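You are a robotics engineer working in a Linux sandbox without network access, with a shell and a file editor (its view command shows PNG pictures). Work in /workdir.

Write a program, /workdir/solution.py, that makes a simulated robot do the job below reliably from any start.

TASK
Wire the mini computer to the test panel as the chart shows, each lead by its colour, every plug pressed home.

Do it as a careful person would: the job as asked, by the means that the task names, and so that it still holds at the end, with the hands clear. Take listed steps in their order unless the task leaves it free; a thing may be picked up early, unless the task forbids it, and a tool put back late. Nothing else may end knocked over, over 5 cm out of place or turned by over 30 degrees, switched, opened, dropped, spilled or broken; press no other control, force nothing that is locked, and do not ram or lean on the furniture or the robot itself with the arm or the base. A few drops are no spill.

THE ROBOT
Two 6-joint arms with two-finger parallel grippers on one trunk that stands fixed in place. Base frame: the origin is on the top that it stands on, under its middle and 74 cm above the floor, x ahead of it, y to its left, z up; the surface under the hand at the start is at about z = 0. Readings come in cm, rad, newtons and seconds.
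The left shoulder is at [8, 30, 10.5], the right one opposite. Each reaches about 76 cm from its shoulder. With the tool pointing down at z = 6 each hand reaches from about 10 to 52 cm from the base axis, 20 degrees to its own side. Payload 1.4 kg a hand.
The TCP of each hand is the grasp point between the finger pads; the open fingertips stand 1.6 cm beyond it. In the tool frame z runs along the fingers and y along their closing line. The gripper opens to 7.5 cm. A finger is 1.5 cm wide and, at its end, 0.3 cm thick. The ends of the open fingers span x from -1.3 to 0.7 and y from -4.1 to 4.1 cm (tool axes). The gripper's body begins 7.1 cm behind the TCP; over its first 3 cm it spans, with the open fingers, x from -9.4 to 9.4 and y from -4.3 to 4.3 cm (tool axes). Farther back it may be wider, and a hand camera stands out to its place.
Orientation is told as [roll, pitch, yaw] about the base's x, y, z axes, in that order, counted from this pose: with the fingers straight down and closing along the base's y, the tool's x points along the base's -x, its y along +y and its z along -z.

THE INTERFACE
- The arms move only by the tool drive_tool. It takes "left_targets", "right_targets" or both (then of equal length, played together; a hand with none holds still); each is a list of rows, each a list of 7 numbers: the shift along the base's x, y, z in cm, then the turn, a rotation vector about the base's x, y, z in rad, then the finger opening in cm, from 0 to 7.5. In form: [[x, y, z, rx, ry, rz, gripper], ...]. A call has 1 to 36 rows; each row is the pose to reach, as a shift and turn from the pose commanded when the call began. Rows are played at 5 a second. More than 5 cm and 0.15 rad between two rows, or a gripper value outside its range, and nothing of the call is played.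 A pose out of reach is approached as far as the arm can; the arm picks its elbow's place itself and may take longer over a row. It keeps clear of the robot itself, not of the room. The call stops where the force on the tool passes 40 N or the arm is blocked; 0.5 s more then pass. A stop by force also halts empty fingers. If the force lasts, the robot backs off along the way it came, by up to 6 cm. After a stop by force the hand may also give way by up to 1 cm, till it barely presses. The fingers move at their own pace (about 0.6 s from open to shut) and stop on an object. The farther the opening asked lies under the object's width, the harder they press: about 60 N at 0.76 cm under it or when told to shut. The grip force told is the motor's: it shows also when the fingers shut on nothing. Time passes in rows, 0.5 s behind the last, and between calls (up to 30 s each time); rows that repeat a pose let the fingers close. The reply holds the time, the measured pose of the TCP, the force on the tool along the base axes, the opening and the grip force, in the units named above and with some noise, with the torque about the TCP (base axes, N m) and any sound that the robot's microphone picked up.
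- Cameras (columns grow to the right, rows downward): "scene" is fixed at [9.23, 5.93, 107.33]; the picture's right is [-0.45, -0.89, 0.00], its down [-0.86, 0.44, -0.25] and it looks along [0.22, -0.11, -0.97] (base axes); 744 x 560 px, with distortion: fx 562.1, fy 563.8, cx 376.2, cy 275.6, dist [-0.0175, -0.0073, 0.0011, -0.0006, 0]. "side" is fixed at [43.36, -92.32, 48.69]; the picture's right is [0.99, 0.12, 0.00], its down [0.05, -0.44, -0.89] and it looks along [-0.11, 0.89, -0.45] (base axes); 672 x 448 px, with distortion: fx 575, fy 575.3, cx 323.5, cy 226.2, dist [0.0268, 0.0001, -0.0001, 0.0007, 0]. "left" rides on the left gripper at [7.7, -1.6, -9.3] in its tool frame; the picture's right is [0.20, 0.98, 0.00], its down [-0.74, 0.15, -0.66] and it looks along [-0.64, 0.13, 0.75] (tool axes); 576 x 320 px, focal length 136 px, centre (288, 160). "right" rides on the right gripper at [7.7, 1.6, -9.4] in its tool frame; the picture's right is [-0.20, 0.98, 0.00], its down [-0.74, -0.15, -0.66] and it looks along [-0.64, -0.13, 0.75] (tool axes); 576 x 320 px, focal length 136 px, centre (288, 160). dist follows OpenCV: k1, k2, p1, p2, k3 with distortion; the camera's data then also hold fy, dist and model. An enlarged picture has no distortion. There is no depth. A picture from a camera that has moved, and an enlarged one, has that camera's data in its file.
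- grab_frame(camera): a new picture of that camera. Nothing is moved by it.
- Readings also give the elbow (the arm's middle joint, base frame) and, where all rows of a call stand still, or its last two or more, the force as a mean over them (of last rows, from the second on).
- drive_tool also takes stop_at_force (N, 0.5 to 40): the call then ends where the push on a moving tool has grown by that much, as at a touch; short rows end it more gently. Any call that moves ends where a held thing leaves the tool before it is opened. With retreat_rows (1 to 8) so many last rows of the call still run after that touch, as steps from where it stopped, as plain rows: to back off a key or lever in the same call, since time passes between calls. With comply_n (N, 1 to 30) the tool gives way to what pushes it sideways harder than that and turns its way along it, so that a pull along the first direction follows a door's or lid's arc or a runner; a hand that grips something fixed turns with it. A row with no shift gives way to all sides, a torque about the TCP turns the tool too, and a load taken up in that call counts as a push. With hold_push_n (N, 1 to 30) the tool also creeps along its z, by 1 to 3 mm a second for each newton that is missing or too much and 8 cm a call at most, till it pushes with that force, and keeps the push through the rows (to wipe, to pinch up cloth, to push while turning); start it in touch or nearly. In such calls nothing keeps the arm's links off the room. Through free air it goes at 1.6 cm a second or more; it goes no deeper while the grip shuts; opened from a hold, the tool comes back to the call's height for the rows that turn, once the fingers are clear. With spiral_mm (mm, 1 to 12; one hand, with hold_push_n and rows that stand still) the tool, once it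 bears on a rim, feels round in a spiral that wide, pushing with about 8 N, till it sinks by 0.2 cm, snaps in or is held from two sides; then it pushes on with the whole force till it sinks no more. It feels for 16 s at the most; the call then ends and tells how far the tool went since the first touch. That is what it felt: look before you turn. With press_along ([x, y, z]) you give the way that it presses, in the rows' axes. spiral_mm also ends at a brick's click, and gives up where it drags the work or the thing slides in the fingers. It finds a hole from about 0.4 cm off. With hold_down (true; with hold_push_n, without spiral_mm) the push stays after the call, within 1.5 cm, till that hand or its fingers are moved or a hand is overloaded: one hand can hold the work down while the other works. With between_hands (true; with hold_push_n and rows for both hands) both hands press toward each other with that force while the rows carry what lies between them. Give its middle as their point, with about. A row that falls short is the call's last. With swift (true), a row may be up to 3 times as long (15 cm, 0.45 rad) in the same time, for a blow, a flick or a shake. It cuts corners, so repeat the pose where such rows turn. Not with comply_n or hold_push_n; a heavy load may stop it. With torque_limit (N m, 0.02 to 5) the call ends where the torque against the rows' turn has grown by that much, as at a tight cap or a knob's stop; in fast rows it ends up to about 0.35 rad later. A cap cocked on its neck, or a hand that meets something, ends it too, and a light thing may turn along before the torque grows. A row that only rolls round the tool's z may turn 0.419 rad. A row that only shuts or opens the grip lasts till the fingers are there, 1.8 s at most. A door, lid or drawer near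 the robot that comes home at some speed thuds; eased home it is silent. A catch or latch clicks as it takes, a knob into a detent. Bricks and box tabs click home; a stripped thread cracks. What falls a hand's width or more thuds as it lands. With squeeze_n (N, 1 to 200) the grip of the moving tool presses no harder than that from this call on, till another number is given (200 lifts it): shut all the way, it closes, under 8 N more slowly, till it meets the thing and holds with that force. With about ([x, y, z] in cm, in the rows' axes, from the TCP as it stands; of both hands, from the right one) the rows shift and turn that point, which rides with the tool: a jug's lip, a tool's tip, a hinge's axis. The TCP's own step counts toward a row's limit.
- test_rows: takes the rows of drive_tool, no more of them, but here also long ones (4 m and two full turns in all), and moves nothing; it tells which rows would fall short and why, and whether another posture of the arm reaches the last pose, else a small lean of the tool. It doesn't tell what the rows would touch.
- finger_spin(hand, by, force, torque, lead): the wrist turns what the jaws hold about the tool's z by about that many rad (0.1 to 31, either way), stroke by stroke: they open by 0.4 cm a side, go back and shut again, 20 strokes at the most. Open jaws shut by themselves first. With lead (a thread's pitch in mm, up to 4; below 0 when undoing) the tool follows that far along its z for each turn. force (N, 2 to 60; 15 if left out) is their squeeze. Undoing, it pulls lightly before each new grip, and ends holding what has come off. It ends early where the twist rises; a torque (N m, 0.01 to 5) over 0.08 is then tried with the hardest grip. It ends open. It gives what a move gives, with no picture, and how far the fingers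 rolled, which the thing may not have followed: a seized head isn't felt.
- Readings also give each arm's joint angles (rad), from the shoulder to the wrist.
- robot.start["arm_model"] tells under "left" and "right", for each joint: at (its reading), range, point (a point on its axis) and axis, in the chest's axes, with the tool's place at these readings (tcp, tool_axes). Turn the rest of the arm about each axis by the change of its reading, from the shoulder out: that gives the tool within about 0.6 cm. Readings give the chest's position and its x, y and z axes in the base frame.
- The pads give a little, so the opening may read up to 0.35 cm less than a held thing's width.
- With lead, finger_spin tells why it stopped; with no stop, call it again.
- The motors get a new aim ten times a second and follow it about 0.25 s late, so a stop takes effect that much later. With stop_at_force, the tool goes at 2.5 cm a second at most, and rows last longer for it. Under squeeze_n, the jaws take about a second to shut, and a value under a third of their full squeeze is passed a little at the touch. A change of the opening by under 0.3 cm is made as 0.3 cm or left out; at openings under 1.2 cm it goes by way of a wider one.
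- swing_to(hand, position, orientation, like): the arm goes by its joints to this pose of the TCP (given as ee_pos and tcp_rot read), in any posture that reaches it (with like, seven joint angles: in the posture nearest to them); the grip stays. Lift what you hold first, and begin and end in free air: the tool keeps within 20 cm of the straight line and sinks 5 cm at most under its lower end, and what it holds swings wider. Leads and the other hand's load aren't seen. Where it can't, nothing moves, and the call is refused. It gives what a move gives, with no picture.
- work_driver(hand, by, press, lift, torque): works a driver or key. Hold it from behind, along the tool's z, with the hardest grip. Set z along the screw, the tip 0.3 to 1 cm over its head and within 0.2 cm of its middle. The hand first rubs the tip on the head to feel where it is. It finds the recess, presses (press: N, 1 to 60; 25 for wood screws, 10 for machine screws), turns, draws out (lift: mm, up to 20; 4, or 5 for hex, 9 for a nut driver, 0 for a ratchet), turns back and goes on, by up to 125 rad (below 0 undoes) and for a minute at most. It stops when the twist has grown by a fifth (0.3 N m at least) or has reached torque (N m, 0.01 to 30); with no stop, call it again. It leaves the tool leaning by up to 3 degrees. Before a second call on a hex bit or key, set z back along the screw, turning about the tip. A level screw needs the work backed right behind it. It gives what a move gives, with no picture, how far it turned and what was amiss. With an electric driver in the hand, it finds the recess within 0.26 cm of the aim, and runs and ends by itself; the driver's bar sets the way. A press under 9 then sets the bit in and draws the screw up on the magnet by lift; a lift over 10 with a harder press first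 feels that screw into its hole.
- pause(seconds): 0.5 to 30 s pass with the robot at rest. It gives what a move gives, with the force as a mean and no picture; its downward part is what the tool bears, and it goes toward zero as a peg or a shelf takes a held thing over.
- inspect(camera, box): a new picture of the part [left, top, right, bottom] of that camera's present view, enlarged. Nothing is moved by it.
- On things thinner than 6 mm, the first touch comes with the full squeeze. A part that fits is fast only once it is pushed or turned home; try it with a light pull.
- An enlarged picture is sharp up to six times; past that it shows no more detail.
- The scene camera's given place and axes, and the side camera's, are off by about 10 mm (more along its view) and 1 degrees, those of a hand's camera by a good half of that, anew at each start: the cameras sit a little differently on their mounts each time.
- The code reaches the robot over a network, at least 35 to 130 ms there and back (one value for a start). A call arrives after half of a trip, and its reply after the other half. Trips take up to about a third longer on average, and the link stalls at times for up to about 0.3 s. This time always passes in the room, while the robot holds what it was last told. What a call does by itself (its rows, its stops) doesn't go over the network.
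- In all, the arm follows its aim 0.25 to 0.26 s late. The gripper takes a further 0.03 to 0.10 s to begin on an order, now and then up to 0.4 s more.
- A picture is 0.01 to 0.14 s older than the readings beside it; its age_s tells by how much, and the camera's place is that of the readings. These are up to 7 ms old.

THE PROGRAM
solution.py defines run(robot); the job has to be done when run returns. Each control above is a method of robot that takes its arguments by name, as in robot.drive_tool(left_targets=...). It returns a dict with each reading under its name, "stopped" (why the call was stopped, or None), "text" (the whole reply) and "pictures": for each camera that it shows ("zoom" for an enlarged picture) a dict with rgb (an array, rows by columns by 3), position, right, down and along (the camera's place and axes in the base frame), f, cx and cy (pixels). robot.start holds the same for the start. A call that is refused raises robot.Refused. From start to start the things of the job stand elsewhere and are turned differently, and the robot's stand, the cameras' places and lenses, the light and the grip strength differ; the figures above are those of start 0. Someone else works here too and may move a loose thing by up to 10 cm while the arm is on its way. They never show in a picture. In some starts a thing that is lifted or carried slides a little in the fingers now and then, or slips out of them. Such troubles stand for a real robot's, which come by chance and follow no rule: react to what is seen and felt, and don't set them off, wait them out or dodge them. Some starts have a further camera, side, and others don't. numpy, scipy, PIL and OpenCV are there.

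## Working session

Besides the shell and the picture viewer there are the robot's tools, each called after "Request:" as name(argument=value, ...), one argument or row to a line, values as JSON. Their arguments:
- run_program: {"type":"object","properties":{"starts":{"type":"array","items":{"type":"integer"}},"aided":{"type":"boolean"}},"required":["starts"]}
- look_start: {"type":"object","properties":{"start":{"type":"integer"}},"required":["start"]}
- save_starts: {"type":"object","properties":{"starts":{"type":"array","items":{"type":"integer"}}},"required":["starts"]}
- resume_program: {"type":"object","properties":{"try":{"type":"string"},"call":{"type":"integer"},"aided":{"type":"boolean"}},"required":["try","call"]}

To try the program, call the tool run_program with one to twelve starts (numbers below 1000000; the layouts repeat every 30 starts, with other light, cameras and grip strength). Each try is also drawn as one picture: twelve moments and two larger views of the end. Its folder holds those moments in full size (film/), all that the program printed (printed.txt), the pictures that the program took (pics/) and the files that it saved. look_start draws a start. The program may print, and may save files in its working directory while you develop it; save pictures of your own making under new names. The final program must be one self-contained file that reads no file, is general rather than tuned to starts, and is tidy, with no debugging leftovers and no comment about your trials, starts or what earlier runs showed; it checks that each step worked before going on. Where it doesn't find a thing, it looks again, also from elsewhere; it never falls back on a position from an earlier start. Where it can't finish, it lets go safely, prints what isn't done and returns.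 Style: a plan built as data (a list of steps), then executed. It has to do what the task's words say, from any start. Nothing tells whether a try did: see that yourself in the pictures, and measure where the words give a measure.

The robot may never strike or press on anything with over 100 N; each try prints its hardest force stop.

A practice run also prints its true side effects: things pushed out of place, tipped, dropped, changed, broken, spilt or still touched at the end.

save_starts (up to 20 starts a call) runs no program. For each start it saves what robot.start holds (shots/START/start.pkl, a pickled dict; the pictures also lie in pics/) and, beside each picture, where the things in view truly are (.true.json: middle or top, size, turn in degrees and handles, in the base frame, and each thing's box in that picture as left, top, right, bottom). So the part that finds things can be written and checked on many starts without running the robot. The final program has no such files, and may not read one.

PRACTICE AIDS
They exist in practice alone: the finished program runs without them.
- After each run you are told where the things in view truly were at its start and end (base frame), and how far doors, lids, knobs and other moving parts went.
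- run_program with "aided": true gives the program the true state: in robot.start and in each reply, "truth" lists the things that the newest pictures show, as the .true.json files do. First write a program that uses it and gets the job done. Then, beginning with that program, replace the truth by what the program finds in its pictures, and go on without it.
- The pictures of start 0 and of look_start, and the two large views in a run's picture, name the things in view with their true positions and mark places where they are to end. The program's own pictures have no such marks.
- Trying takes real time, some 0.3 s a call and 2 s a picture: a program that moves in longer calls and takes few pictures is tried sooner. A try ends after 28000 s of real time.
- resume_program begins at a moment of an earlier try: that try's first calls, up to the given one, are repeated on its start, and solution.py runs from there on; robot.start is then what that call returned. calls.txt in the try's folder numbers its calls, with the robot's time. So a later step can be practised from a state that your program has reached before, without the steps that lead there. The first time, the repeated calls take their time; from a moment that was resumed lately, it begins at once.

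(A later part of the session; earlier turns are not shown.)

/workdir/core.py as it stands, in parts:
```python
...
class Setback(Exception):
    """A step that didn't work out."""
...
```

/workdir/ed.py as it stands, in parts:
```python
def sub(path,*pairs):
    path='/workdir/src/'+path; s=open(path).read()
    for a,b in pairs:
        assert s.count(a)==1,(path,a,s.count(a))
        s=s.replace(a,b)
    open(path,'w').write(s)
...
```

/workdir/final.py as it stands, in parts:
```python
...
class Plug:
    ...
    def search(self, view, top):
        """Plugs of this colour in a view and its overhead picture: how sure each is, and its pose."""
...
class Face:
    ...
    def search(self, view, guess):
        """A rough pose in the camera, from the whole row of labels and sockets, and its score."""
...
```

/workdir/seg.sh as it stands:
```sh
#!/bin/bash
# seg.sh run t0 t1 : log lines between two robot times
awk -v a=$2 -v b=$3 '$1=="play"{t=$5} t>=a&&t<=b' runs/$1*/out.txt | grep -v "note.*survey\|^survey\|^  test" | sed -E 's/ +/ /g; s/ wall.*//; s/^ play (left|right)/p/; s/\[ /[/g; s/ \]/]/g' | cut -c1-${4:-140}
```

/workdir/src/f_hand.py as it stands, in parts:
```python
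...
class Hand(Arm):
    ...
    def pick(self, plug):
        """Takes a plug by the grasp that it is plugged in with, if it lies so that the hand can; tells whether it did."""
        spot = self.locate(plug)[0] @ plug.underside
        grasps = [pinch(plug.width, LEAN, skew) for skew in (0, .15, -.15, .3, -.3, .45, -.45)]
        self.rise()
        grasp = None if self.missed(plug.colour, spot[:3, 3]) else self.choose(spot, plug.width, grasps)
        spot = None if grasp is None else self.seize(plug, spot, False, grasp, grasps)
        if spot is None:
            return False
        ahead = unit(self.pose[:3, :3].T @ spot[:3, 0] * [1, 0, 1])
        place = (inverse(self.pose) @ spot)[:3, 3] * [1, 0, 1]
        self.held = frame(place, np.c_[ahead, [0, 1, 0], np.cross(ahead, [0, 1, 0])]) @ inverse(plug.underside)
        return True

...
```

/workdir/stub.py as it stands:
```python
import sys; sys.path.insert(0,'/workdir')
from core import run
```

```bash
cd /workdir; cat src/e_arm.py; cat build.py; cat sm.py
```

```text
# ---------------------------------------------------------------- the arms

JOINTS = [0, 1, 3, 4, 5, 6]
STIFFNESS = np.array([80, 80, 80, 10.5, 10.5, 10.5])       # N m / rad
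FRICTION = np.array([9, 20, -20, 16, 14, 13]) * 1e-3      # how far a joint may stick; the signs set the dither's shape
WRIST_ROOM = 15.                                          # nearer to the shoulder's axis, the wrist meets the arm
SHAKE = np.linspace(3, 1.2, 10) * (-1) ** np.arange(10)


class Setback(Exception):
    """A step that didn't work out."""


class Chain:
    """An arm's kinematics."""

    def __init__(self, start, name):
        model, chest = start['arm_model'][name], np.array(start['chest position'])
        self.home = np.array(model['at'])[JOINTS]
        self.low, self.high = np.array(model['range'])[JOINTS].T
        self.points = np.array(model['point'])[JOINTS] + chest
        self.axes = unit(np.array(model['axis'])[JOINTS])
        self.crosses = [np.cross(np.eye(3), axis) for axis in self.axes]
        self.tool = frame(model['tcp'] + chest, squared_up(model['tool_axes']))

    def forward(self, joints):
        """The tool's pose and its Jacobian."""
        link, points, axes = np.eye(4), [], []
        for point, axis, cross, angle in zip(self.points, self.axes, self.crosses, joints - self.home):
            points.append(apply(link, point))
            axes.append(link[:3, :3] @ axis)
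            spin = np.eye(3) + np.sin(angle) * cross + (1 - np.cos(angle)) * cross @ cross
            link = link @ frame(point - spin @ point, spin)
        pose = link @ self.tool
        return pose, np.vstack([np.cross(axes, pose[:3, 3] - points).T, np.transpose(axes)])

    def backward(self, goal, joints, slack=0.):
        """The joint angles nearest to the goal, within their ranges widened by slack, and what is missed."""
        weights = np.array([1, 1, 1, 20, 20, 20.])
        for _ in range(25):
            pose, jacobian = self.forward(joints)
            error = difference(goal, pose) * weights
            jacobian = jacobian * weights[:, None]
            step = np.linalg.solve(jacobian.T @ jacobian + .05 * np.eye(6), jacobian.T @ error)
            before = joints
            joints = np.clip(joints + step * .4 / max(.4, np.abs(step).max()), self.low - slack, self.high + slack)
            if np.abs(joints - before).max() < 1e-4:
                break
        return joints, np.linalg.norm(error)

    def posture(self, goal):
        """The joint angles for this pose with the elbow up, and what is missed."""
        wrist = apply(goal, [0, 0, -16.5]) - self.points[0]
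        return self.backward(goal, np.array([np.arctan2(wrist[1], wrist[0]) * self.axes[0, 2], .44, 1.33, 1.2, 1.56, 0]))

    def reaches(self, goal, margin):
        if np.linalg.norm((apply(goal, [0, 0, -12]) - self.points[0])[:2]) < WRIST_ROOM + 15 * margin:
            return False
        joints, missed = self.posture(goal)
        return missed < .05 and np.minimum(joints - self.low, self.high - joints).min() > margin

    def rows(self, start, waypoints, step=4.8):
        """Joint angles that lead from start through the waypoints, in steps that are short enough for a row."""
        path = [start]
        for end in np.clip(waypoints, self.low + .01, self.high - .01):
            for count in itertools.count(1):
                piece = np.linspace(path[-1], end, count + 1)
                poses = [self.forward(joints)[0] for joints in piece]
                moves = np.reshape([difference(b, a) for a, b in zip(poses, poses[1:])], (-1, 2, 3))
                if (np.linalg.norm(moves, axis=2) < [step, .04 + .0225 * step]).all():
                    break
            path += list(piece[1:])
        return path[1:]


class Arm:
    """One arm with its gripper and camera."""

    def __init__(self, robot, name):
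        self.robot, self.name, self.side = robot, name, 1 if name == 'left' else -1
        self.chain = Chain(robot.start, name)
        self.take(robot.start)
        self.aim = self.pose            # the pose last commanded
        self.adrift = False             # a call ended early, so the aim is known only roughly
        self.trim = np.zeros(6)         # what the joints sag by
        self.opening, self.mat, self.heard, self.trouble = 7.5, None, '', None
        picture = robot.start['pictures'][name]
        self.in_camera = self.as_read = inverse(camera_pose(picture)) @ self.pose
        self.focal, self.size = picture['f'], np.array(np.shape(picture['rgb'])[1::-1])

    def take(self, reply):
        self.reply = reply
        self.pose = frame(reply[self.name + '_ee_pos'], tool_axes(*reply[self.name + '_tcp_rot']))
        self.joints = self.chain.backward(self.pose, np.array(reply[self.name + '_joint angles'])[JOINTS], .2)[0]
        self.gap = reply[self.name + '_finger_gap']

    def aimed_joints(self):
        return self.chain.backward(self.aim, self.joints, 1.)[0]

    def targets(self, path):
        rows = [[*map(float, difference(self.chain.forward(joints)[0], self.aim)), float(self.opening)] for joints in path]
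        return {self.name + '_targets': rows}

    def play(self, waypoints, step=4.8):
        """Goes through a list of joint angles, a row or more to each; tells whether it got to the end."""
        path = self.chain.rows(self.aimed_joints(), waypoints, step)
        for first in range(0, len(path), 36):
            piece = path[first:first + 36]
            self.take(self.robot.drive_tool(**self.targets(piece)))
            self.aim = self.chain.forward(piece[-1])[0]
            self.heard += str(self.reply.get('heard') or '')
            self.trouble = self.reply['stopped'] or ('out of reach' in self.reply['text'] and 'the pose is out of reach')
            LOG('  play', self.name, len(piece), 't', self.reply['t'], 'at', self.pose[:3, 3], 'err', difference(self.pose, self.aim) * [1, 1, 1, 57, 57, 57], 'F', self.reply[self.name + '_force'], 'gap', self.gap, self.reply.get('heard') or '', 'wall', CLOCK())  #dev
            if self.trouble:
                LOG('STOP', self.trouble if self.reply['stopped'] else self.reply['text'][:200].replace('\n', ' | '))  #dev
                self.aim, self.adrift = self.pose, 'now the measured one' not in str(self.trouble)
                return False
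        return True

    def go(self, *goals, step=3.5):
        """Goes through the poses, to within a centimetre or so."""
        whole = self.play([self.chain.posture(goal)[0] for goal in goals + goals[-1:]], step)
        if not whole and (self.reply['stopped'] or self.distance(goals[-1]) > 1.5):
            raise Setback(self.trouble)
        if self.adrift and self.aim[2, 3] > 6.5:
            self.take(self.robot.swing_to(hand=self.name, position=self.aim[:3, 3].tolist(),
                                          orientation=tool_angles(self.aim[:3, :3]).tolist(),
                                          like=np.insert(self.aimed_joints(), 2, 0).tolist()))
            LOG('RESYNC', self.reply['t'], difference(self.pose, self.aim), self.reply['stopped'])  #dev
            self.adrift = bool(self.reply['stopped'])
        self.expect(self.aim)

    def distance(self, goal):
        return np.linalg.norm(difference(goal, self.pose)[:3])

    def expect(self, goal):
        if self.distance(goal) > 2.4:
            raise Setback('something holds the hand up')

    def ease(self, goal, learn=.7):
        """Goes to a pose close by, shakes the joints out of their friction there and learns how far the arm sags."""
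        end = self.chain.posture(goal)[0] + self.trim
        if self.play(self.chain.rows(self.aimed_joints(), [end], 1.)[:-1] + [end + FRICTION * size for size in SHAKE] + [end]):
            self.expect(goal)
            self.trim = np.clip(self.trim + learn * (end - self.trim - self.joints), -.04, .04)
        elif self.gap < .1 or (not self.reply['stopped'] and self.distance(goal) > 1.2):
            raise Setback(self.trouble)

    def press(self, force, point, rows, shake=0.):
        """Builds up a force on a line through this point without moving the tool, then lets it off."""
        start, jacobian = self.joints + self.trim, self.chain.forward(self.joints)[1]
        bend = jacobian.T @ np.r_[force, np.cross(point - self.pose[:3, 3], force)] / 100 / STIFFNESS
        ramp = [start + bend * min(1, (k + 1) / (rows - 3)) + FRICTION * shake * (-1) ** k for k in range(rows)]
        self.play([start, *ramp, start])
        self.play([self.joints + self.trim])

    def grip(self, opening):
        self.opening = opening
        self.play([self.aimed_joints()] * 4)

    def admits(self, *goals):
        """Whether the arm goes through these poses, and can shake at the last, without meeting the robot itself."""
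        path = [self.chain.posture(goal)[0] for goal in goals]
        path = self.chain.rows(self.aimed_joints(), path)[::-4][:30][::-1] + [path[-1] + FRICTION * size for size in (3.5, -3.5)]
        path = np.clip(path, self.chain.low + .01, self.chain.high - .01)
        text = self.robot.test_rows(**self.targets(path))['text']
        if 'fall short' in text: LOG('  test', text[:140].replace('\n', ' | '))  #dev
        return 'fall short' not in text

    def look(self, target, zoom, hidden=None):
        """A picture round this point of the base frame; what the gripper, or the given parts, cover is marked."""
        point, half = apply(self.in_camera @ inverse(self.pose), target), self.size / 2 / zoom
        middle = np.clip(self.focal * point[:2] / max(point[2], .1) + self.size / 2, half, self.size - half)
        reply = self.robot.inspect(camera=self.name, box=[int(round(edge)) for edge in (*(middle - half), *(middle + half))])
        picture = reply['pictures']['zoom']
        self.pose = camera_pose(picture) @ self.as_read
        view = View(picture['rgb'], picture['f'], [picture['cx'] - .5, picture['cy'] - .5],
                    self.pose @ inverse(self.in_camera), self.mat)
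        view.hide([apply(self.in_camera, points) for points in (finger_parts(self.gap) + [PALM] if hidden is None else hidden)], 3)
        KEEP(self, view)  #dev
        return view
import glob,sys,re
src=''.join(open(f).read() for f in sorted(glob.glob('/workdir/src/*.py')))
open('/workdir/core.py','w').write(src.replace('import cv2\n','import cv2\nfrom devlog import LOG, CLOCK, NOTE, KEEP, TRUTH, begin  #dev\n',1))
final=''.join(l for l in src.splitlines(True) if not l.rstrip().endswith('#dev'))
final=re.sub(r'\n\n\n(?=    )','\n\n',final); final=re.sub(r'\n{4,}','\n\n\n',final)
open('/workdir/final.py','w').write(final)
import sys,re,glob
run=glob.glob('/workdir/runs/'+sys.argv[1]+'*')[0]
lo=float(sys.argv[2]) if len(sys.argv)>2 else 0; hi=float(sys.argv[3]) if len(sys.argv)>3 else 1e9
last='';t=0;col=None;out=[];note=0
for l in open(run+'/out.txt'):
    l=re.sub(r' +',' ',l.strip()); w=l.split()
    if not w: continue
    if w[0]=='play': t=float(w[4]); continue
    if w[0]=='note': note=w[1]; continue
    s=None
    if w[0]=='STEP':
        m=re.search(r'(black|green|red|white|yellow)',l)
        if m: col=m[1]; s='\n%s %s %s%s:'%(int(t),w[1][0].upper(),col,{'plug':'','make':'(room)','press':'(reseat)'}[w[2]])+(lambda m:' %s%s%s'%m.groups() if m else '')(re.search(col+r' (\S+) (\(.*?\)) (\S+)',last))
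    elif w[0]=='survey':
        last=l; m=re.search(str(col)+r' (\S+) (\(.*?\)) (\S+)',l); s='S%s'%w[1]+(' %s%s%s'%m.groups() if m else '')
        if out and out[-1].startswith('S') and out[-1][1].isdigit(): out.pop()
    elif w[0]=='SHIFT': s='SHIFT i%s r%.1f n%s'%(w[2],float(w[3]),note)
    elif w[0]=='grip': s='grip %s n%s'%(w[1],note)
    elif w[0]=='bed': n=re.findall(r'-?\d+\.?\d*',l); s='bed(%.0f %.0f)%.0f c%.1f%s'%(float(n[0]),float(n[1]),float(n[3]),float(n[4]),' ROLL'+n[5] if len(n)>5 and float(n[5]) else '') if n else 'bed none'
    elif w[0]=='SETBACK': s='!! '+l[8:60]+' n%s'%note
    elif w[0]=='STOP' and 'blocked;' not in l: s='STOP '+('unreach' if w[1]=='t:' else l[16:75])
    elif w[0]=='DONE': s='DONE'
    elif w[0] in('HIGH','felt','RESEAT','TIPPED','FLAT'): s=l
    elif w[0]=='check' and (float(w[2])<.5 or abs(float(w[3]))>.16 or abs(float(w[4]))>4): s=l
    if s and lo<=t<=hi: out.append(s)
print(' | '.join(out).replace('| \n','\n'))
```

```bash
cd /workdir; for r in $(ls runs | grep -E '^0(2[0-4])_'); do python3 sm.py $r 2>/dev/null | grep -E '^[0-9]+ [LR] ' ; done | python3 -c "
import sys,re,collections
d=collections.defaultdict(list)
for l in sys.stdin:
    col=l.split()[2].strip(':').split('(')[0]
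    p=[x.strip() for x in l.split('|')]
    for i,x in enumerate(p):
        m=re.search(r'grip (\S+)',x)
        if m and not (i and ('SHIFT' in p[i-1] or (i>1 and 'SHIFT' in p[i-2] and 'bed' not in p[i-1]))):
            nxt=next((y for y in p[i+1:] if y.startswith(('DONE','!!','bed'))),'')
            d[col,nxt[:20] if not nxt.startswith('bed') else 'bed'].append(round(float(m[1]),2))
for k in sorted(d): print(k,sorted(d[k]))
"
```

```text
('black', '!! the plug sits ask') [-0.06, -0.04]
('black', 'DONE') [-0.07, -0.06, -0.06, -0.06, -0.05, -0.05, -0.05, -0.05, -0.05, -0.05, -0.05, -0.05, -0.05, -0.04, -0.04, -0.04, -0.04]
('green', '!! the fingers did n') [-1.95, -1.95, 0.15]
('green', 'DONE') [-0.06, -0.06, -0.06, -0.06, -0.06, -0.06, -0.06, -0.06, -0.05, -0.05, -0.05, -0.05, -0.05, -0.05, -0.04, -0.04, -0.03]
('red', 'DONE') [-0.14, -0.13, -0.13, -0.12, -0.12, -0.12, -0.12, -0.12, -0.12, -0.12, -0.11, -0.11, -0.1, -0.1, -0.1, -0.1, -0.09, -0.03]
('white', '!! the fingers did n') [-1.6, -1.6]
('white', 'DONE') [-0.14, -0.14, -0.14, -0.13, -0.12, -0.12, -0.12, -0.12, -0.12, -0.12, -0.12, -0.12, -0.11, -0.11, -0.11, -0.11, -0.11, -0.1]
('yellow', '!! the fingers did n') [-0.31, -0.31, -0.29, -0.29, -0.29, -0.29, -0.29, 0.19]
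('yellow', '!! the plug sits ask') [-0.12, -0.1]
('yellow', 'DONE') [-0.14, -0.13, -0.12, -0.12, -0.12, -0.12, -0.12, -0.12, -0.11, -0.11, -0.11, -0.11, -0.1, -0.1, -0.1, -0.1, -0.1, -0.1]
```

```bash
cd /workdir; cat > /tmp/e.py <<'E'
from ed import *
sub('f_hand.py',("""        if spot is None:
            return False
        ahead =""","""        if spot is None:
            return False
        if self.gap > plug.width + .03:
            raise Setback('the plug is held by its corners')
        ahead ="""))
E
cat ed.py; PYTHONPATH=. python3 /tmp/e.py; python3 build.py; cp stub.py solution.py; python3 -c "import core"; grep -n "by its corners" core.py
```

```text
def sub(path,*pairs):
    path='/workdir/src/'+path; s=open(path).read()
    for a,b in pairs:
        assert s.count(a)==1,(path,a,s.count(a))
        s=s.replace(a,b)
    open(path,'w').write(s)
def between(path,a,b,new):
    path='/workdir/src/'+path; s=open(path).read(); i=s.index(a); j=s.index(b,i); open(path,'w').write(s[:i]+new+s[j:])
1263:            raise Setback('the plug is held by its corners')
```

Request:
run_program(
  starts=[70,72,74,76,15,17,19,22],
)

```text
start 70: the program ran to its end; ended at 747 s after 470 calls; force stops 0; side effects: none; picture: runs/029_start70/film.png
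truly, at the start (base frame, cm): black test lead middle [20.4, 4.9, 0.3]; black lead plug middle [22.0, 37.2, 0.6], turned -3.0 degrees; black lead plug middle [18.9, -27.4, 0.6], turned 177.0 degrees; green test lead middle [26.5, 1.9, 0.3]; green lead plug middle [25.4, 34.3, 0.6], turned 2.0 degrees; green lead plug middle [27.6, -30.4, 0.6], turned -178.0 degrees; red test lead middle [16.4, 4.6, 0.2]; red lead plug middle [17.7, 36.9, 0.5], turned -4.0 degrees; red lead plug middle [11.5, -27.3, 0.5], turned 161.0 degrees; white test lead middle [31.9, 0.4, 0.2]; white lead plug middle [31.6, 32.9, 0.5], turned 1.0 degrees; white lead plug middle [32.3, -32.0, 0.5], turned -179.0 degrees; yellow test lead middle [14.9, -8.0, 0.3]; yellow lead plug middle [11.8, 24.1, 0.6], turned 4.0 degrees; yellow lead plug middle [17.0, -40.0, 0.6], turned -170.0 degrees; new mainboard middle [34.5, -56.5, 4.2], turned -90.0 degrees
truly, at the end (base frame, cm): black test lead middle [21.7, 4.7, 1.6]; black lead plug middle [33.9, 28.0, 4.5], turned -89.0 degrees; black lead plug middle [33.9, -15.0, 4.5], turned -90.0 degrees; green test lead middle [21.8, 1.2, 1.5]; green lead plug middle [33.9, 23.9, 4.5], turned -89.0 degrees; green lead plug middle [33.9, -19.0, 4.5], turned -90.0 degrees; red test lead middle [22.4, -3.6, 2.2]; red lead plug middle [34.0, 20.0, 4.6], turned -90.0 degrees; red lead plug middle [34.0, -26.9, 4.5], turned -91.0 degrees; white test lead middle [20.9, -2.3, 1.6]; white lead plug middle [34.0, 16.0, 4.6], turned -90.0 degrees; white lead plug middle [34.0, -23.0, 4.6], turned -89.0 degrees; yellow test lead middle [21.2, -8.7, 1.9]; yellow lead plug middle [34.0, 12.0, 4.5], turned -90.0 degrees; yellow lead plug middle [34.1, -31.0,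 4.6], turned -90.0 degrees; thumb nut middle [20.2, -47.3, 1.6], turned 180.0 degrees
The left hand was to plug the yellow lead into LAN, but: the lead is out of reach
The left hand was to plug the red lead into USB A, but: the fingers do not get down beside the lead
All ten plugs are home.

start 72: the program ran to its end; ended at 743 s after 451 calls; force stops 1, the hardest at 40 N; side effects: none; picture: runs/029_start72/film.png
truly, at the start (base frame, cm): black test lead middle [36.5, 6.2, 0.3]; black lead plug middle [42.9, 37.8, 0.6], turned -12.0 degrees; black lead plug middle [30.7, -25.3, 0.6], turned -180.0 degrees; green test lead middle [34.3, 2.1, 0.4]; green lead plug middle [32.9, 34.3, 0.6], turned 2.0 degrees; green lead plug middle [36.2, -29.8, 0.6], turned 171.0 degrees; red test lead middle [14.3, -12.9, 0.2]; red lead plug middle [12.4, 19.5, 0.5], turned 3.0 degrees; red lead plug middle [16.1, -45.3, 0.5], turned -177.0 degrees; white test lead middle [32.3, -10.1, 0.2]; white lead plug middle [29.7, 22.2, 0.5], turned 6.0 degrees; white lead plug middle [35.6, -42.3, 0.5], turned -173.0 degrees; yellow test lead middle [25.3, -2.6, 0.3]; yellow lead plug middle [28.3, 29.7, 0.6], turned -5.0 degrees; yellow lead plug middle [22.2, -35.0, 0.6], turned 175.0 degrees; wiring chart middle [61.2, -12.6, 17.9], turned -90.0 degrees
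truly, at the end (base frame, cm): black test lead middle [27.1, -0.6, 1.6]; black lead plug middle [38.9, 23.0, 4.6], turned -89.0 degrees; black lead plug middle [38.9, -20.0, 4.6], turned -90.0 degrees; green test lead middle [26.8, -3.6, 1.6]; green lead plug middle [38.9, 18.9, 4.6], turned -90.0 degrees; green lead plug middle [38.9, -24.0, 4.5], turned -90.0 degrees; red test lead middle [27.3, -8.9, 2.2]; red lead plug middle [39.0, 14.9, 4.6], turned -89.0 degrees; red lead plug middle [39.0, -32.0, 4.5], turned -90.0 degrees; white test lead middle [26.4, -7.6, 1.4]; white lead plug middle [39.0, 11.0, 4.5], turned -90.0 degrees; white lead plug middle [39.0, -28.1, 4.6], turned -89.0 degrees; yellow test lead middle [27.9, -11.1, 1.6]; yellow lead plug middle [39.0, 7.0, 4.5], turned -91.0 degrees; yellow lead plug middle [39.0, -36.0, 4.5], turned -90.0 degrees; thumb nut middle [25.2, -52.3, 1.6], turned 180.0 degrees
All ten plugs are home.

start 74: the program ran to its end; ended at 747 s after 457 calls; force stops 1, the hardest at 40 N; side effects: none; picture: runs/029_start74/film.png
truly, at the start (base frame, cm): black test lead middle [22.8, -7.4, 0.3]; black lead plug middle [26.2, 24.8, 0.6], turned -7.0 degrees; black lead plug middle [18.9, -39.5, 0.6], turned 174.0 degrees; green test lead middle [35.7, 3.3, 0.3]; green lead plug middle [36.4, 34.7, 0.6], turned -16.0 degrees; green lead plug middle [35.8, -28.6, 0.6], turned -179.0 degrees; red test lead middle [11.9, -14.1, 0.2]; red lead plug middle [11.5, 18.4, 0.5], turned 1.0 degrees; red lead plug middle [12.4, -46.5, 0.5], turned -179.0 degrees; white test lead middle [34.0, -9.6, 0.3]; white lead plug middle [38.2, 22.5, 0.5], turned -2.0 degrees; white lead plug middle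 [29.0, -41.7, 0.5], turned 172.0 degrees; yellow test lead middle [23.5, -7.8, 0.3]; yellow lead plug middle [22.9, 22.1, 0.6], turned -26.0 degrees; yellow lead plug middle [24.3, -38.5, 0.6], turned 173.0 degrees; spacer middle [20.8, -52.3, 1.7], turned -90.0 degrees
truly, at the end (base frame, cm): black test lead middle [26.7, -1.0, 1.9]; black lead plug middle [38.9, 22.9, 4.5], turned -88.0 degrees; black lead plug middle [38.9, -20.0, 4.5], turned -90.0 degrees; green test lead middle [26.9, -1.0, 1.5]; green lead plug middle [38.9, 19.0, 4.5], turned -90.0 degrees; green lead plug middle [38.9, -24.0, 4.5], turned -90.0 degrees; red test lead middle [27.2, -8.6, 2.3]; red lead plug middle [39.0, 14.9, 4.6], turned -89.0 degrees; red lead plug middle [39.0, -32.0, 4.6], turned -90.0 degrees; white test lead middle [26.1, -7.2, 1.5]; white lead plug middle [39.0, 11.0, 4.6], turned -91.0 degrees; white lead plug middle [39.0, -28.0, 4.6], turned -90.0 degrees; yellow test lead middle [26.4, -13.0, 1.7]; yellow lead plug middle [39.0, 7.0, 4.6], turned -90.0 degrees; yellow lead plug middle [39.0, -36.0, 4.5], turned -90.0 degrees; thumb nut middle [25.2, -52.3, 1.6], turned 180.0 degrees
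The left hand was to plug the yellow lead into LAN, but: the plug does not go in
The right hand was to plug the red lead into DISK, but: stopped in row 11 (right hand): the held thing left the tool; the commanded pose is now the measured one
All ten plugs are home.

start 76: the program ran to its end; ended at 804 s after 465 calls; force stops 0; side effects: none; picture: runs/029_start76/film.png
truly, at the start (base frame, cm): black test lead middle [15.4, -12.4, 0.3]; black lead plug middle [13.0, 19.7, 0.6], turned 5.0 degrees; black lead plug middle [18.6, -44.6, 0.6], turned -175.0 degrees; green test lead middle [33.6, -0.4, 0.3]; green lead plug middle [31.0, 31.6, 0.6], turned 4.0 degrees; green lead plug middle [38.0, -32.4, 0.6], turned -174.0 degrees; red test lead middle [17.7, 1.5, 0.3]; red lead plug middle [20.5, 32.9, 0.5], turned -8.0 degrees; red lead plug middle [12.8, -28.4, 0.5], turned -166.0 degrees; white test lead middle [33.8, -14.4, 0.2]; white lead plug middle [36.8, 17.7, 0.5], turned 0.0 degrees; white lead plug middle [31.3, -46.7, 0.5], turned 176.0 degrees; yellow test lead middle [25.5, -8.1, 0.3]; yellow lead plug middle [23.8, 24.3, 0.6], turned 3.0 degrees; yellow lead plug middle [27.2, -40.6, 0.6], turned -177.0 degrees; spacer middle [20.8, -52.3, 1.7], turned -90.0 degrees
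truly, at the end (base frame, cm): black test lead middle [26.8, -0.6, 1.9]; black lead plug middle [38.9, 23.0, 4.6], turned -89.0 degrees; black lead plug middle [38.9, -20.0, 4.6], turned -90.0 degrees; green test lead middle [26.6, -3.8, 1.6]; green lead plug middle [38.9, 18.9, 4.5], turned -90.0 degrees; green lead plug middle [38.9, -24.0, 4.5], turned -90.0 degrees; red test lead middle [27.2, -8.4, 2.3]; red lead plug middle [39.0, 15.0, 4.6], turned -90.0 degrees; red lead plug middle [39.0, -32.0, 4.5], turned -90.0 degrees; white test lead middle [25.5, -10.0, 1.5]; white lead plug middle [39.0, 11.0, 4.6], turned -91.0 degrees; white lead plug middle [38.9, -28.0, 4.5], turned -90.0 degrees; yellow test lead middle [26.9, -12.0, 1.6]; yellow lead plug middle [39.0, 7.0, 4.6], turned -90.0 degrees; yellow lead plug middle [39.0, -36.0, 4.6], turned -90.0 degrees; thumb nut middle [25.2, -52.3, 1.6], turned 180.0 degrees
The left hand was to plug the black lead into POWER, but: the lead is not where it was
The left hand was to plug the red lead into USB A, but: stopped in row 12 (left hand): the arm was blocked (forearm on something outside); the commanded pose is now the measured one
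The right hand was to plug the black lead into SUPPLY, but: the lead is not where it was
All ten plugs are home.

start 15: the program ran to its end; ended at 689 s after 429 calls; force stops 0; side effects: none; picture: runs/029_start15/film.png
truly, at the start (base frame, cm): black test lead middle [21.9, -2.7, 0.3]; black lead plug middle [26.7, 28.9, 0.6], turned -9.0 degrees; black lead plug middle [17.7, -34.0, 0.6], turned -173.0 degrees; green test lead middle [34.3, -1.7, 0.3]; green lead plug middle [30.6, 30.4, 0.6], turned 6.0 degrees; green lead plug middle [38.0, -33.9, 0.6], turned -173.0 degrees; red test lead middle [15.0, -11.2, 0.2]; red lead plug middle [13.1, 21.2, 0.5], turned 3.0 degrees; red lead plug middle [16.8, -43.6, 0.5], turned -177.0 degrees; white test lead middle [34.2, -10.6, 0.3]; white lead plug middle [37.3, 21.1, 0.5], turned 7.0 degrees; white lead plug middle [31.0, -42.2, 0.5], turned -178.0 degrees; yellow test lead middle [21.7, -12.9, 0.3]; yellow lead plug middle [23.0, 19.4, 0.6], turned -2.0 degrees; yellow lead plug middle [20.2, -45.3, 0.6], turned 177.0 degrees; thumb nut middle [25.2, -52.3, 1.6], turned 180.0 degrees
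truly, at the end (base frame, cm): black test lead middle [26.7, 0.7, 1.5]; black lead plug middle [38.9, 23.0, 4.5], turned -89.0 degrees; black lead plug middle [38.9, -20.0, 4.6], turned -91.0 degrees; green test lead middle [26.4, -3.4, 1.7]; green lead plug middle [38.9, 19.0, 4.5], turned -90.0 degrees; green lead plug middle [38.9, -24.0, 4.6], turned -90.0 degrees; red test lead middle [27.1, -8.8, 2.5]; red lead plug middle [39.0, 14.9, 4.6], turned -89.0 degrees; red lead plug middle [39.0, -32.0, 4.5], turned -90.0 degrees; white test lead middle [25.9, -9.9, 1.5]; white lead plug middle [39.0, 11.0, 4.6], turned -89.0 degrees; white lead plug middle [39.0, -28.0, 4.5], turned -90.0 degrees; yellow test lead middle [25.9, -14.1, 1.9]; yellow lead plug middle [39.0, 7.0, 4.6], turned -89.0 degrees; yellow lead plug middle [39.1, -36.0, 4.6], turned -90.0 degrees; thumb nut middle [25.2, -52.3, 1.6], turned 180.0 degrees
All ten plugs are home.

start 17: the program ran to its end; ended at 718 s after 413 calls; force stops 0; side effects: none; picture: runs/029_start17/film.png
truly, at the start (base frame, cm): black test lead middle [35.3, 5.7, 0.3]; black lead plug middle [31.7, 37.5, 0.6], turned 7.0 degrees; black lead plug middle [38.6, -26.3, 0.6], turned -174.0 degrees; green test lead middle [29.5, -4.3, 0.3]; green lead plug middle [29.0, 28.0, 0.6], turned 10.0 degrees; green lead plug middle [27.2, -36.5, 0.6], turned 175.0 degrees; red test lead middle [22.1, 5.4, 0.3]; red lead plug middle [27.4, 37.2, 0.5], turned -9.0 degrees; red lead plug middle [16.2, -26.1, 0.5], turned 178.0 degrees; white test lead middle [33.6, -11.9, 0.3]; white lead plug middle [36.6, 20.2, 0.5], turned -4.0 degrees; white lead plug middle [31.2, -44.3, 0.5], turned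 176.0 degrees; yellow test lead middle [18.6, -7.3, 0.3]; yellow lead plug middle [15.3, 24.7, 0.6], turned 5.0 degrees; yellow lead plug middle [20.9, -39.4, 0.6], turned 171.0 degrees; thumb nut middle [25.2, -52.3, 1.6], turned 180.0 degrees
truly, at the end (base frame, cm): black test lead middle [27.0, 2.5, 1.5]; black lead plug middle [38.9, 23.0, 4.5], turned -90.0 degrees; black lead plug middle [38.9, -20.0, 4.6], turned -90.0 degrees; green test lead middle [26.2, -2.7, 1.7]; green lead plug middle [38.9, 18.9, 4.6], turned -89.0 degrees; green lead plug middle [38.9, -24.0, 4.5], turned -90.0 degrees; red test lead middle [27.5, -7.5, 2.1]; red lead plug middle [39.0, 14.9, 4.6], turned -89.0 degrees; red lead plug middle [39.0, -32.0, 4.6], turned -90.0 degrees; white test lead middle [26.0, -9.1, 1.6]; white lead plug middle [39.0, 11.0, 4.6], turned -90.0 degrees; white lead plug middle [39.0, -28.0, 4.6], turned -90.0 degrees; yellow test lead middle [25.9, -14.4, 1.7]; yellow lead plug middle [39.0, 7.0, 4.5], turned -90.0 degrees; yellow lead plug middle [39.0, -36.0, 4.5], turned -90.0 degrees; thumb nut middle [25.2, -52.3, 1.6], turned 180.0 degrees
The right hand was to plug the black lead into SUPPLY, but: the lead is out of reach there
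All ten plugs are home.

start 19: the program ran to its end; ended at 1017 s after 647 calls; force stops 2, the hardest at 40 N; side effects: none; picture: runs/029_start19/film.png
truly, at the start (base frame, cm): black test lead middle [33.7, 6.8, 0.3]; black lead plug middle [33.5, 39.1, 0.6], turned 1.0 degrees; black lead plug middle [34.4, -25.6, 0.6], turned -180.0 degrees; green test lead middle [35.3, -3.0, 0.3]; green lead plug middle [35.8, 28.5, 0.6], turned 9.0 degrees; green lead plug middle [31.6, -34.5, 0.6], turned 176.0 degrees; red test lead middle [13.9, -5.2, 0.2]; red lead plug middle [13.5, 27.3, 0.5], turned 1.0 degrees; red lead plug middle [14.4, -37.6, 0.5], turned -179.0 degrees; white test lead middle [28.8, -12.4, 0.2]; white lead plug middle [28.5, 20.0, 0.5], turned 1.0 degrees; white lead plug middle [29.2, -44.9, 0.5], turned -179.0 degrees; yellow test lead middle [23.3, -4.7, 0.3]; yellow lead plug middle [20.9, 27.7, 0.6], turned 4.0 degrees; yellow lead plug middle [25.7, -37.2, 0.6], turned -176.0 degrees; thumb nut middle [25.2, -52.3, 1.6], turned 180.0 degrees
truly, at the end (base frame, cm): black test lead middle [28.0, -0.4, 1.4]; black lead plug middle [38.9, 23.0, 4.5], turned -91.0 degrees; black lead plug middle [38.8, -19.9, 4.5], turned -93.0 degrees; green test lead middle [26.2, -2.6, 1.8]; green lead plug middle [38.9, 19.0, 4.6], turned -90.0 degrees; green lead plug middle [38.9, -24.0, 4.5], turned -90.0 degrees; red test lead middle [27.2, -8.9, 2.3]; red lead plug middle [39.0, 15.0, 4.6], turned -89.0 degrees; red lead plug middle [39.0, -32.0, 4.6], turned -90.0 degrees; white test lead middle [25.7, -9.2, 1.5]; white lead plug middle [39.0, 10.9, 4.6], turned -88.0 degrees; white lead plug middle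 [39.0, -28.0, 4.6], turned -90.0 degrees; yellow test lead middle [26.2, -13.3, 2.0]; yellow lead plug middle [39.0, 7.0, 4.6], turned -90.0 degrees; yellow lead plug middle [39.1, -36.0, 4.6], turned -90.0 degrees; thumb nut middle [25.2, -52.3, 1.6], turned 180.0 degrees
The left hand was to plug the green lead into VIDEO, but: the lead is out of reach there
The left hand was to plug the green lead into VIDEO, but: the lead is not where it was
The left hand was to plug the green lead into VIDEO, but: the lead is not where it was
The left hand was to plug the green lead into VIDEO, but: the lead is not where it was
The left hand was to plug the green lead into VIDEO, but: the fingers did not close on the lead alone
The left hand was to plug the green lead into VIDEO, but: the lead is out of reach there
The right hand was to plug the white lead into KEYS, but: the plug does not go in
The right hand was to plug the green lead into SCREEN, but: the plug does not go in
All ten plugs are home.

start 22: the program ran to its end; ended at 727 s after 431 calls; force stops 1, the hardest at 40 N; side effects: none; picture: runs/029_start22/film.png
truly, at the start (base frame, cm): black test lead middle [35.3, -7.4, 0.3]; black lead plug middle [34.3, 24.9, 0.6], turned 2.0 degrees; black lead plug middle [36.5, -39.8, 0.6], turned -178.0 degrees; green test lead middle [32.8, 5.8, 0.3]; green lead plug middle [32.3, 38.1, 0.6], turned 1.0 degrees; green lead plug middle [33.3, -26.6, 0.6], turned -179.0 degrees; red test lead middle [14.7, 4.2, 0.2]; red lead plug middle [14.4, 36.7, 0.5], turned 0.0 degrees; red lead plug middle [14.9, -28.2, 0.5], turned -180.0 degrees; white test lead middle [28.5, -5.3, 0.2]; white lead plug middle [28.3, 27.1, 0.5], turned 0.0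 degrees; white lead plug middle [28.8, -37.8, 0.5], turned -180.0 degrees; yellow test lead middle [22.2, -8.0, 0.3]; yellow lead plug middle [22.0, 24.5, 0.6], turned 0.0 degrees; yellow lead plug middle [22.5, -40.5, 0.6], turned -180.0 degrees; new mainboard middle [39.5, -56.5, 4.2], turned -90.0 degrees
truly, at the end (base frame, cm): black test lead middle [26.7, 5.1, 1.6]; black lead plug middle [38.9, 28.0, 4.5], turned -90.0 degrees; black lead plug middle [38.9, -15.0, 4.6], turned -90.0 degrees; green test lead middle [26.8, 3.3, 1.5]; green lead plug middle [38.9, 24.0, 4.5], turned -90.0 degrees; green lead plug middle [38.9, -19.0, 4.6], turned -90.0 degrees; red test lead middle [27.3, -2.8, 2.3]; red lead plug middle [39.0, 19.9, 4.6], turned -89.0 degrees; red lead plug middle [39.0, -27.0, 4.6], turned -90.0 degrees; white test lead middle [25.7, -4.4, 1.7]; white lead plug middle [39.0, 16.0, 4.6], turned -90.0 degrees; white lead plug middle [39.0, -23.0, 4.5], turned -90.0 degrees; yellow test lead middle [26.1, -8.8, 2.0]; yellow lead plug middle [39.1, 12.0, 4.6], turned -90.0 degrees; yellow lead plug middle [39.1, -31.0, 4.6], turned -90.0 degrees; thumb nut middle [25.2, -47.3, 1.6], turned 180.0 degrees
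The right hand was to plug the red lead into DISK, but: the fingers did not close on the lead alone
All ten plugs are home.
```

```bash
cd /workdir; for s in 19 76 74; do echo "== $s"; python3 sm.py 029_start$s; done
```

```text
== 19
S2 
33 L green(room): 0.76(36.5 28.9)98 | SHIFT i1 r3.3 n4 | grip -0.39 n6 | bed(30 30)92 c-2.6 | S2 0.80(29.9 30.2)89 
68 L white: 0.82(29.2 20.4)89 | HIGH 0.34 | grip -0.12 n11 | DONE | S6 
128 L green: 0.69(36.0 21.6)135 | SHIFT i0 r1.3 n21 | !! the lead is out of reach there n23 
135 L green: 0.69(36.0 21.6)135 | S6 0.55(36.0 21.7)135 | SHIFT i0 r1.2 n30 | !! the lead is not where it was n34 | S8 0.54(21.3 27.7)96 
183 L green: 0.54(21.3 27.7)96 | !! the lead is not where it was n46 
194 L green: 0.54(21.3 27.7)96 | S8 0.47(36.0 21.7)135 | SHIFT i0 r1.2 n55 | !! the lead is not where it was n59 | S8 0.46(21.3 27.7)96 
250 L black: 0.76(34.0 39.5)96 | HIGH 0.412 | grip -0.05 n70 | DONE | S2 
303 L green: 0.59(29.4 16.0)165 | SHIFT i1 r3.7 n76 | STOP row 5 (left hand): the force on the tool passed its limit a | HIGH 0.56 | grip -0.46 n78 | STOP unreach | !! the fingers did not close on the lead alone n78 
326 L green: 0.59(29.4 16.0)165 | S3 0.66(29.9 16.2)171 | SHIFT i3 r5.5 n82 | !! the lead is out of reach there n83 | S3 0.66(29.9 16.2)171 
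346 L green: 0.66(29.9 16.2)171 | SHIFT i0 r1.5 n87 | grip -0.05 n90 | bed(26 26)77 c1.4 | S1 0.81(27.4 28.2)89 | grip -0.05 n93 | DONE | S2 
415 L yellow: 0.78(21.5 27.9)96 | grip -0.12 n100 | DONE | S2 
467 L red: 0.81(14.1 27.4)89 | SHIFT i3 r4.3 n106 | STOP unreach | grip -0.31 n108 | bed(25 26)77 c-2.4 | S1 0.73(25.9 25.0)66 | grip -0.12 n111 | DONE | S2 0.81(14.0 -35.0)-90 
571 R black: 0.71(34.2 -27.5)-90 | grip -0.05 n128 | felt -0.309 | DONE | S2 
618 R white: 0.86(29.0 -43.3)-90 | grip -0.12 n136 | !! the plug does not go in n143 | bed(33 -41)-20 c-2.3 
692 R white: 0.86(29.0 -43.3)-90 | S1 0.79(33.0 -41.3)-36 | grip -0.12 n146 | DONE | S2 
734 R green: 0.79(31.8 -35.4)-83 | grip -0.05 n153 | !! the plug does not go in n161 | bed(33 -11)-20 c-2.2 
806 R green: 0.79(31.8 -35.4)-83 | S1 0.62(33.4 -11.4)23 | grip -0.05 n164 | DONE | S2 
848 R red: 0.80(14.0 -35.0)-90 | SHIFT i11 r5.5 n170 | HIGH 0.449 | grip -0.31 n172 | bed(32 -36)-77 c-1.8 | S2 0.84(21.8 -30.1)-135 | SHIFT i1 r1.5 n175 | STOP row 6 (right hand): the force on the tool passed its limit  | grip -0.31 n177 | bed(32 -36)-77 c-1.9 | S1 0.84(32.7 -35.9)-68 | grip -0.12 n180 | DONE | S2 
942 R yellow: 0.75(25.9 -36.1)-68 | grip -0.12 n187 | DONE | check black 0.891 -0.183 -2.759
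== 76
S2 
36 L white: 0.82(36.1 17.2)83 | SHIFT i0 r5.8 n4 | grip -0.04 n7 | bed(33 17)63 c-2.2 | S1 0.82(32.2 17.9)68 | grip -0.1 n10 | DONE | S2 
112 L green: 0.81(31.3 31.6)89 | grip -0.05 n17 | DONE | S2 
163 L black: 0.57(12.3 20.1)89 | SHIFT i1 r6.3 n23 | grip -0.36 n25 | bed(29 24)77 c-0.5 | S1 0.69(29.9 24.4)68 | !! the lead is not where it was n28 
201 L black: 0.69(29.9 24.4)68 | S2 0.58(29.9 24.4)68 | SHIFT i2 r1.6 n32 | grip -0.34 n34 | bed(33 25)49 c-1.7 | S1 0.64(32.8 24.4)51 | grip -0.05 n37 | DONE | S2 
279 L yellow: 0.78(23.4 23.7)89 | grip -0.09 n44 | DONE | S2 
325 L red: 0.81(20.5 32.5)81 | SHIFT i0 r2.8 n50 | STOP row 12 (left hand): the arm was blocked (forearm on somethi | !! stopped in row 12 (left hand): the arm was blocked ( n50 
329 L red: 0.81(20.5 32.5)81 | S2 0.66(20.5 32.4)81 | SHIFT i3 r10.4 n53 | grip -0.33 n55 | bed(25 30)77 c-3.1 | S1 0.80(24.4 31.6)66 | grip -0.13 n58 | DONE | S2 0.86(12.3 -28.4)-120 
410 R green: 0.80(37.3 -31.4)-68 | SHIFT i1 r3.1 n70 | grip -0.36 n72 | bed(34 -40)-92 c-0.8 | S1 0.75(33.4 -39.9)-90 | grip -0.04 n75 | felt -0.202 | DONE | S2 
493 R white: 0.88(30.4 -44.7)-98 | grip -0.12 n84 | DONE | S2 
546 R black: 0.70(18.2 -32.3)-96 | SHIFT i0 r2.3 n90 | HIGH 0.548 | grip -0.05 n93 | bed(31 -34)-92 c-2.6 | S1 0.71(31.0 -34.3)-81 | !! the lead is not where it was n95 
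590 R black: 0.71(31.0 -34.3)-81 | S2 0.61(30.9 -34.3)-81 | SHIFT i2 r2.0 n99 | grip -0.37 n101 | bed(33 -15)-63 c-1.6 | S2 0.59(39.0 -10.6)8 | grip -0.06 n105 | felt -0.505 | DONE | S2 
671 R red: 0.87(14.7 -29.1)-120 | SHIFT i1 r5.9 n112 | STOP unreach | HIGH 0.33 | grip -0.29 n114 | bed(32 -36)-77 c-1.5 | S1 0.85(31.9 -36.6)-81 | grip -0.1 n117 | DONE | S2 
744 R yellow: 0.81(26.6 -39.7)-90 | grip -0.12 n125 | DONE
== 74
S3 
37 L white: 0.82(36.9 22.1)83 | SHIFT i0 r4.2 n5 | STOP row 5 (left hand): the force on the tool passed its limit a | HIGH 0.471 | grip -0.09 n8 | bed(29 25)63 c-0.9 | S1 0.79(27.9 25.4)75 | grip -0.13 n12 | DONE | S3 
109 L red: 0.88(11.0 19.9)89 | SHIFT i1 r6.9 n19 | HIGH 0.455 | grip -0.33 n21 | bed(29 25)63 c0.8 | S1 0.80(28.6 22.5)59 | grip -0.13 n24 | DONE | S2 
178 L black: 0.76(25.0 25.0)81 | grip -0.06 n31 | felt -0.312 | DONE | S2 
227 L green: 0.83(35.2 34.4)75 | grip -0.06 n39 | DONE | S2 
271 L yellow: 0.79(21.7 22.2)66 | grip -0.12 n46 | !! the plug does not go in n53 | bed(21 19)49 c1.1 
341 L yellow: 0.79(21.7 22.2)66 | S2 0.77(20.1 17.5)45 | grip -0.12 n57 | DONE | S2 0.78(24.5 -38.8)-111 
394 R green: 0.82(36.5 -28.9)-105 | SHIFT i0 r2.2 n69 | grip -0.01 n71 | bed(24 -32)-92 c-1.3 | S1 0.77(25.0 -31.6)-98 | HIGH 0.329 | grip -0.08 n76 | DONE | S2 
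471 R white: 0.81(29.6 -38.1)-105 | grip -0.13 n83 | DONE | S2 
519 R black: 0.73(19.8 -33.7)-98 | SHIFT i0 r2.4 n89 | grip -0.05 n91 | bed(31 -34)-92 c-2.5 | S1 0.75(31.6 -33.7)-59 | grip -0.06 n94 | DONE | S2 
595 R red: 0.70(12.7 -37.3)-105 | SHIFT i12 r7.2 n101 | grip -0.36 n103 | bed(30 -40)-92 c-1.9 | STOP row 11 (right hand): the held thing left the tool; the comm | !! stopped in row 11 (right hand): the held thing left  n103 
617 R red: 0.70(12.7 -37.3)-105 | S2 0.85(20.4 -32.3)-135 | SHIFT i0 r2.3 n106 | grip -0.1 n108 | bed(30 -40)-92 c-2.2 | S1 0.85(30.2 -39.2)-83 | grip -0.13 n111 | DONE | S2 
691 R yellow: 0.78(24.5 -39.5)-111 | grip -0.12 n119 | DONE
```

View /workdir/runs/029_start19/film.png

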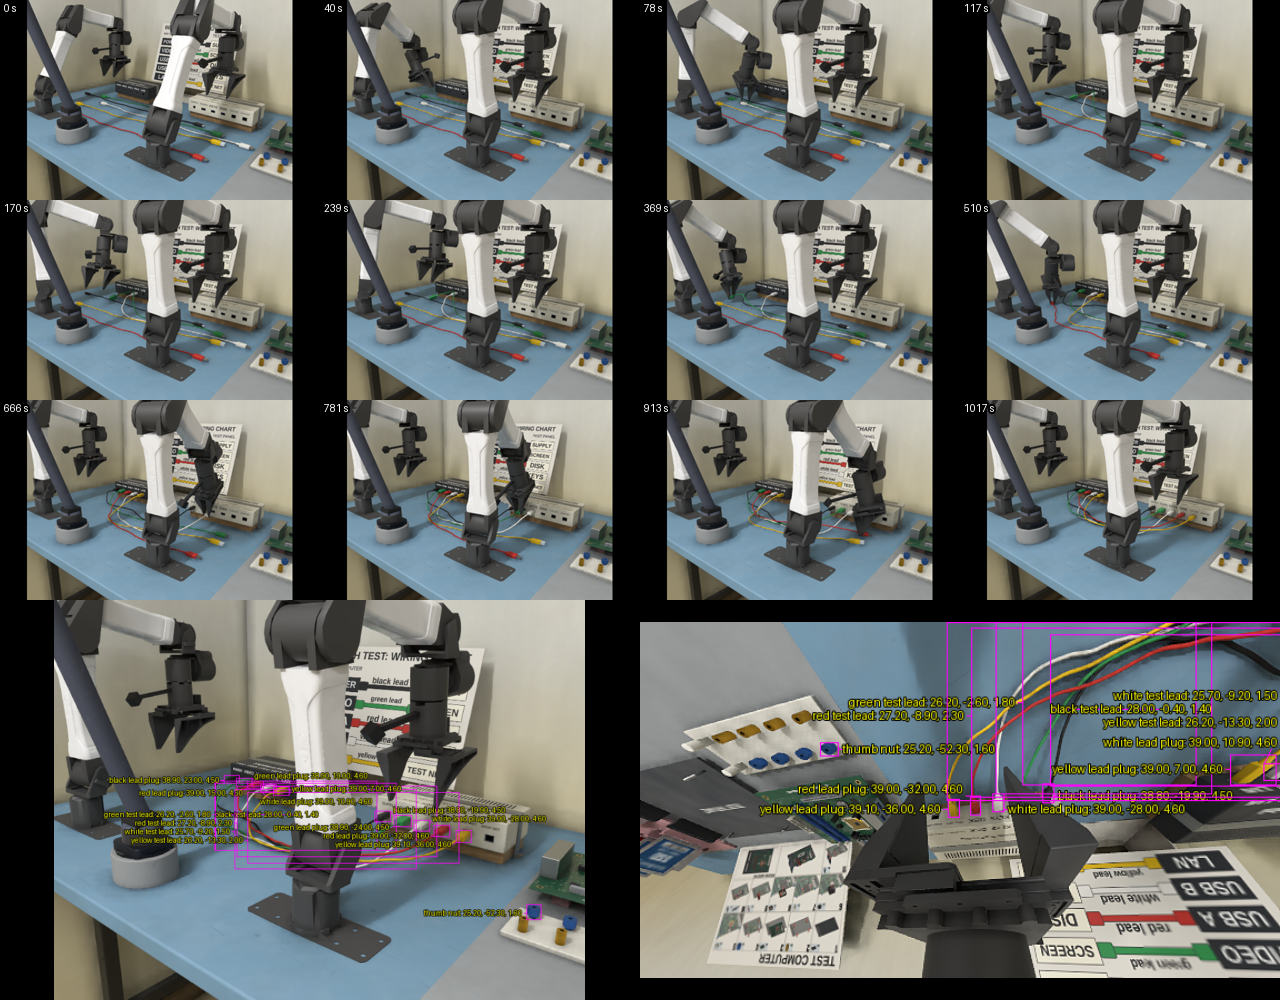

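```bash
cd /workdir; ./seg.sh 029_start19 585 612 170 | tail -40; grep -h "check" runs/029_start*/out.txt | awk '$1=="check"{print $2,$3,$4,$5}' | sort | awk '{a[$1]=a[$1]" "$3} END{for(k in a) print k,a[k]}'; grep -h DONE runs/029_start*/out.txt | sort | uniq -c
```

```text
p 4 t 585.3 at [34.11 -25.93 1.67] err [-0.03 0.01 0.1 -0.23 0.11 -0.19] F [-1.4, -0.5, 0.9] gap 1.1
grip -0.05 [0.03 0. 0.02]
p 5 t 586.9 at [33.49 -25.98 7.41] err [0.53 -0.04 -0.16 -0.23 0.16 -0.16] F [2.5, 0.4, 1.7] gap 1.1
p 15 t 590.5 at [27.08 -20.12 8.17] err [0.32 -0.23 0.01 -1.17 0.54 -1.47] F [2.6, 0.6, 0.9] gap 1.1
 note 129 plug black 0.95 keep 111
held 0.95 [0.2 -0.02 -0.08 -0.37 1.49 -1.22]
corner -0.029 -1.068
p 5 t 592.1 at [33.72 -19.53 5.36] err [-0.27 0.38 -0.1 0.02 1.63 -0.32] F [2.6, 2.0, 0.9] gap 1.1
 note 130 face 11/11 keep 112
sight 11
p 12 t 595.3 at [35.75 -20.16 5.3] err [-0.09 -0.02 -0.19 -0.51 0.36 -0.06] F [0.1, 0.0, -0.4] gap 1.1
 note 131 face 10/10 keep 113
sight 10
tip [-0.85 -0.05 -0.09 -0.55 -0.22 -0.07]
p 12 t 598.5 at [36.29 -20.19 5.11] err [-0.8 -0.1 -0.43 -0.73 1.9 -0.01] F [-0.4, -0.7, 0.5] gap 1.1
tip [-0.31 -0.1 -0.35 -0.36 1.51 0.06]
felt -0.309
p 12 t 601.4 at [35.47 -20.05 5.54] err [-0.05 0.02 -0.11 -0.46 0.3 -0.17] F [0.6, 0.9, -0.7] gap 1.1
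 note 132 face 10/10 keep 114
sight 10
tip [-0.83 -0.01 -0. -0.08 0.07 -0.06]
p 11 t 604.4 at [36.28 -20.07 5.5] err [-0.15 -0.05 -0.11 -0.41 0.56 -0.05] F [0.2, 0.5, 0.6] gap 1.1
tip [0.01 -0.05 0.01 0.02 0.22 0.09]
p 11 t 607.1 at [36.34 -20.11 5.51] err [0. -0.03 -0.13 -0.43 0.22 -0.14] F [0.5, 0.9, -1.3] gap 1.1
p 1 t 607.9 at [36.33 -20.11 5.51] err [-0.07 0.01 -0.14 -0.43 0.34 -0.14] F [-0.3, -0.2, -1.5] gap 1.1
tip [0.06 -0.09 0.03 0.02 0.11 0.09]
p 19 t 610.9 at [37.31 -20.12 5.66] err [0.92 0. 0.01 -0.16 -1.65 -1.04] F [0.7, -0.6, -2.5] gap 1.1 snap
STOP stopped in row 12 (right hand): the arm was blocked; the commanded pose is now the measured one
p 1 t 611.6 at [37.25 -20.12 5.6] err [-0.12 0.02 -0.2 -0.31 0.4 0.02] F [0.3, 1.1, -1.0] gap 1.1
tip [1.02 -0.15 0.26 0.38 -1.83 -0.6]
DONE black snap
red  0.053 0.047 0.044 0.101 0.054 0.067 -0.051 -0.076 -0.119 0.071 -0.05 0.088 -0.04 -0.042 -0.097 -0.039 -0.03 -0.025 -0.049 -0.068 -0.081 -0.093 -0.124 0.09
yellow  -0.138 -0.02 -0.209 -0.028 -0.113 -0.064 -0.099 -0.093 -0.109 0.019 0.008 -0.154 0.0 -0.099 0.03 -0.049 -0.058 -0.022 -0.074 -0.004 -0.014 -0.099 -0.136 0.043
white  -0.014 -0.148 -0.111 -0.038 -0.133 -0.1 -0.068 -0.1 -0.007 -0.011 -0.018 -0.028 -0.043 -0.044 -0.045 -0.054 -0.064 -0.065 -0.066 -0.071 -0.085 -0.107 -0.112 -0.118
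black  -0.116 -0.05 -0.07 -0.065 -0.118 -0.098 -0.096 -0.12 -0.128 -0.095 -0.033 -0.149 -0.074 -0.111 -0.14 -0.074 -0.013 -0.183 0.004 0.012 -0.009 -0.002 0.029 -0.027
green  -0.037 -0.019 0.013 0.011 0.03 0.032 -0.025 0.003 0.046 -0.039 -0.007 -0.017 -0.03 -0.087 -0.072 -0.127 -0.078 -0.078 -0.078 -0.115 -0.119 -0.138 -0.139 -0.147
     16 DONE black snap
     16 DONE green snap
     16 DONE red snap
     16 DONE white snap
     16 DONE yellow snap
```

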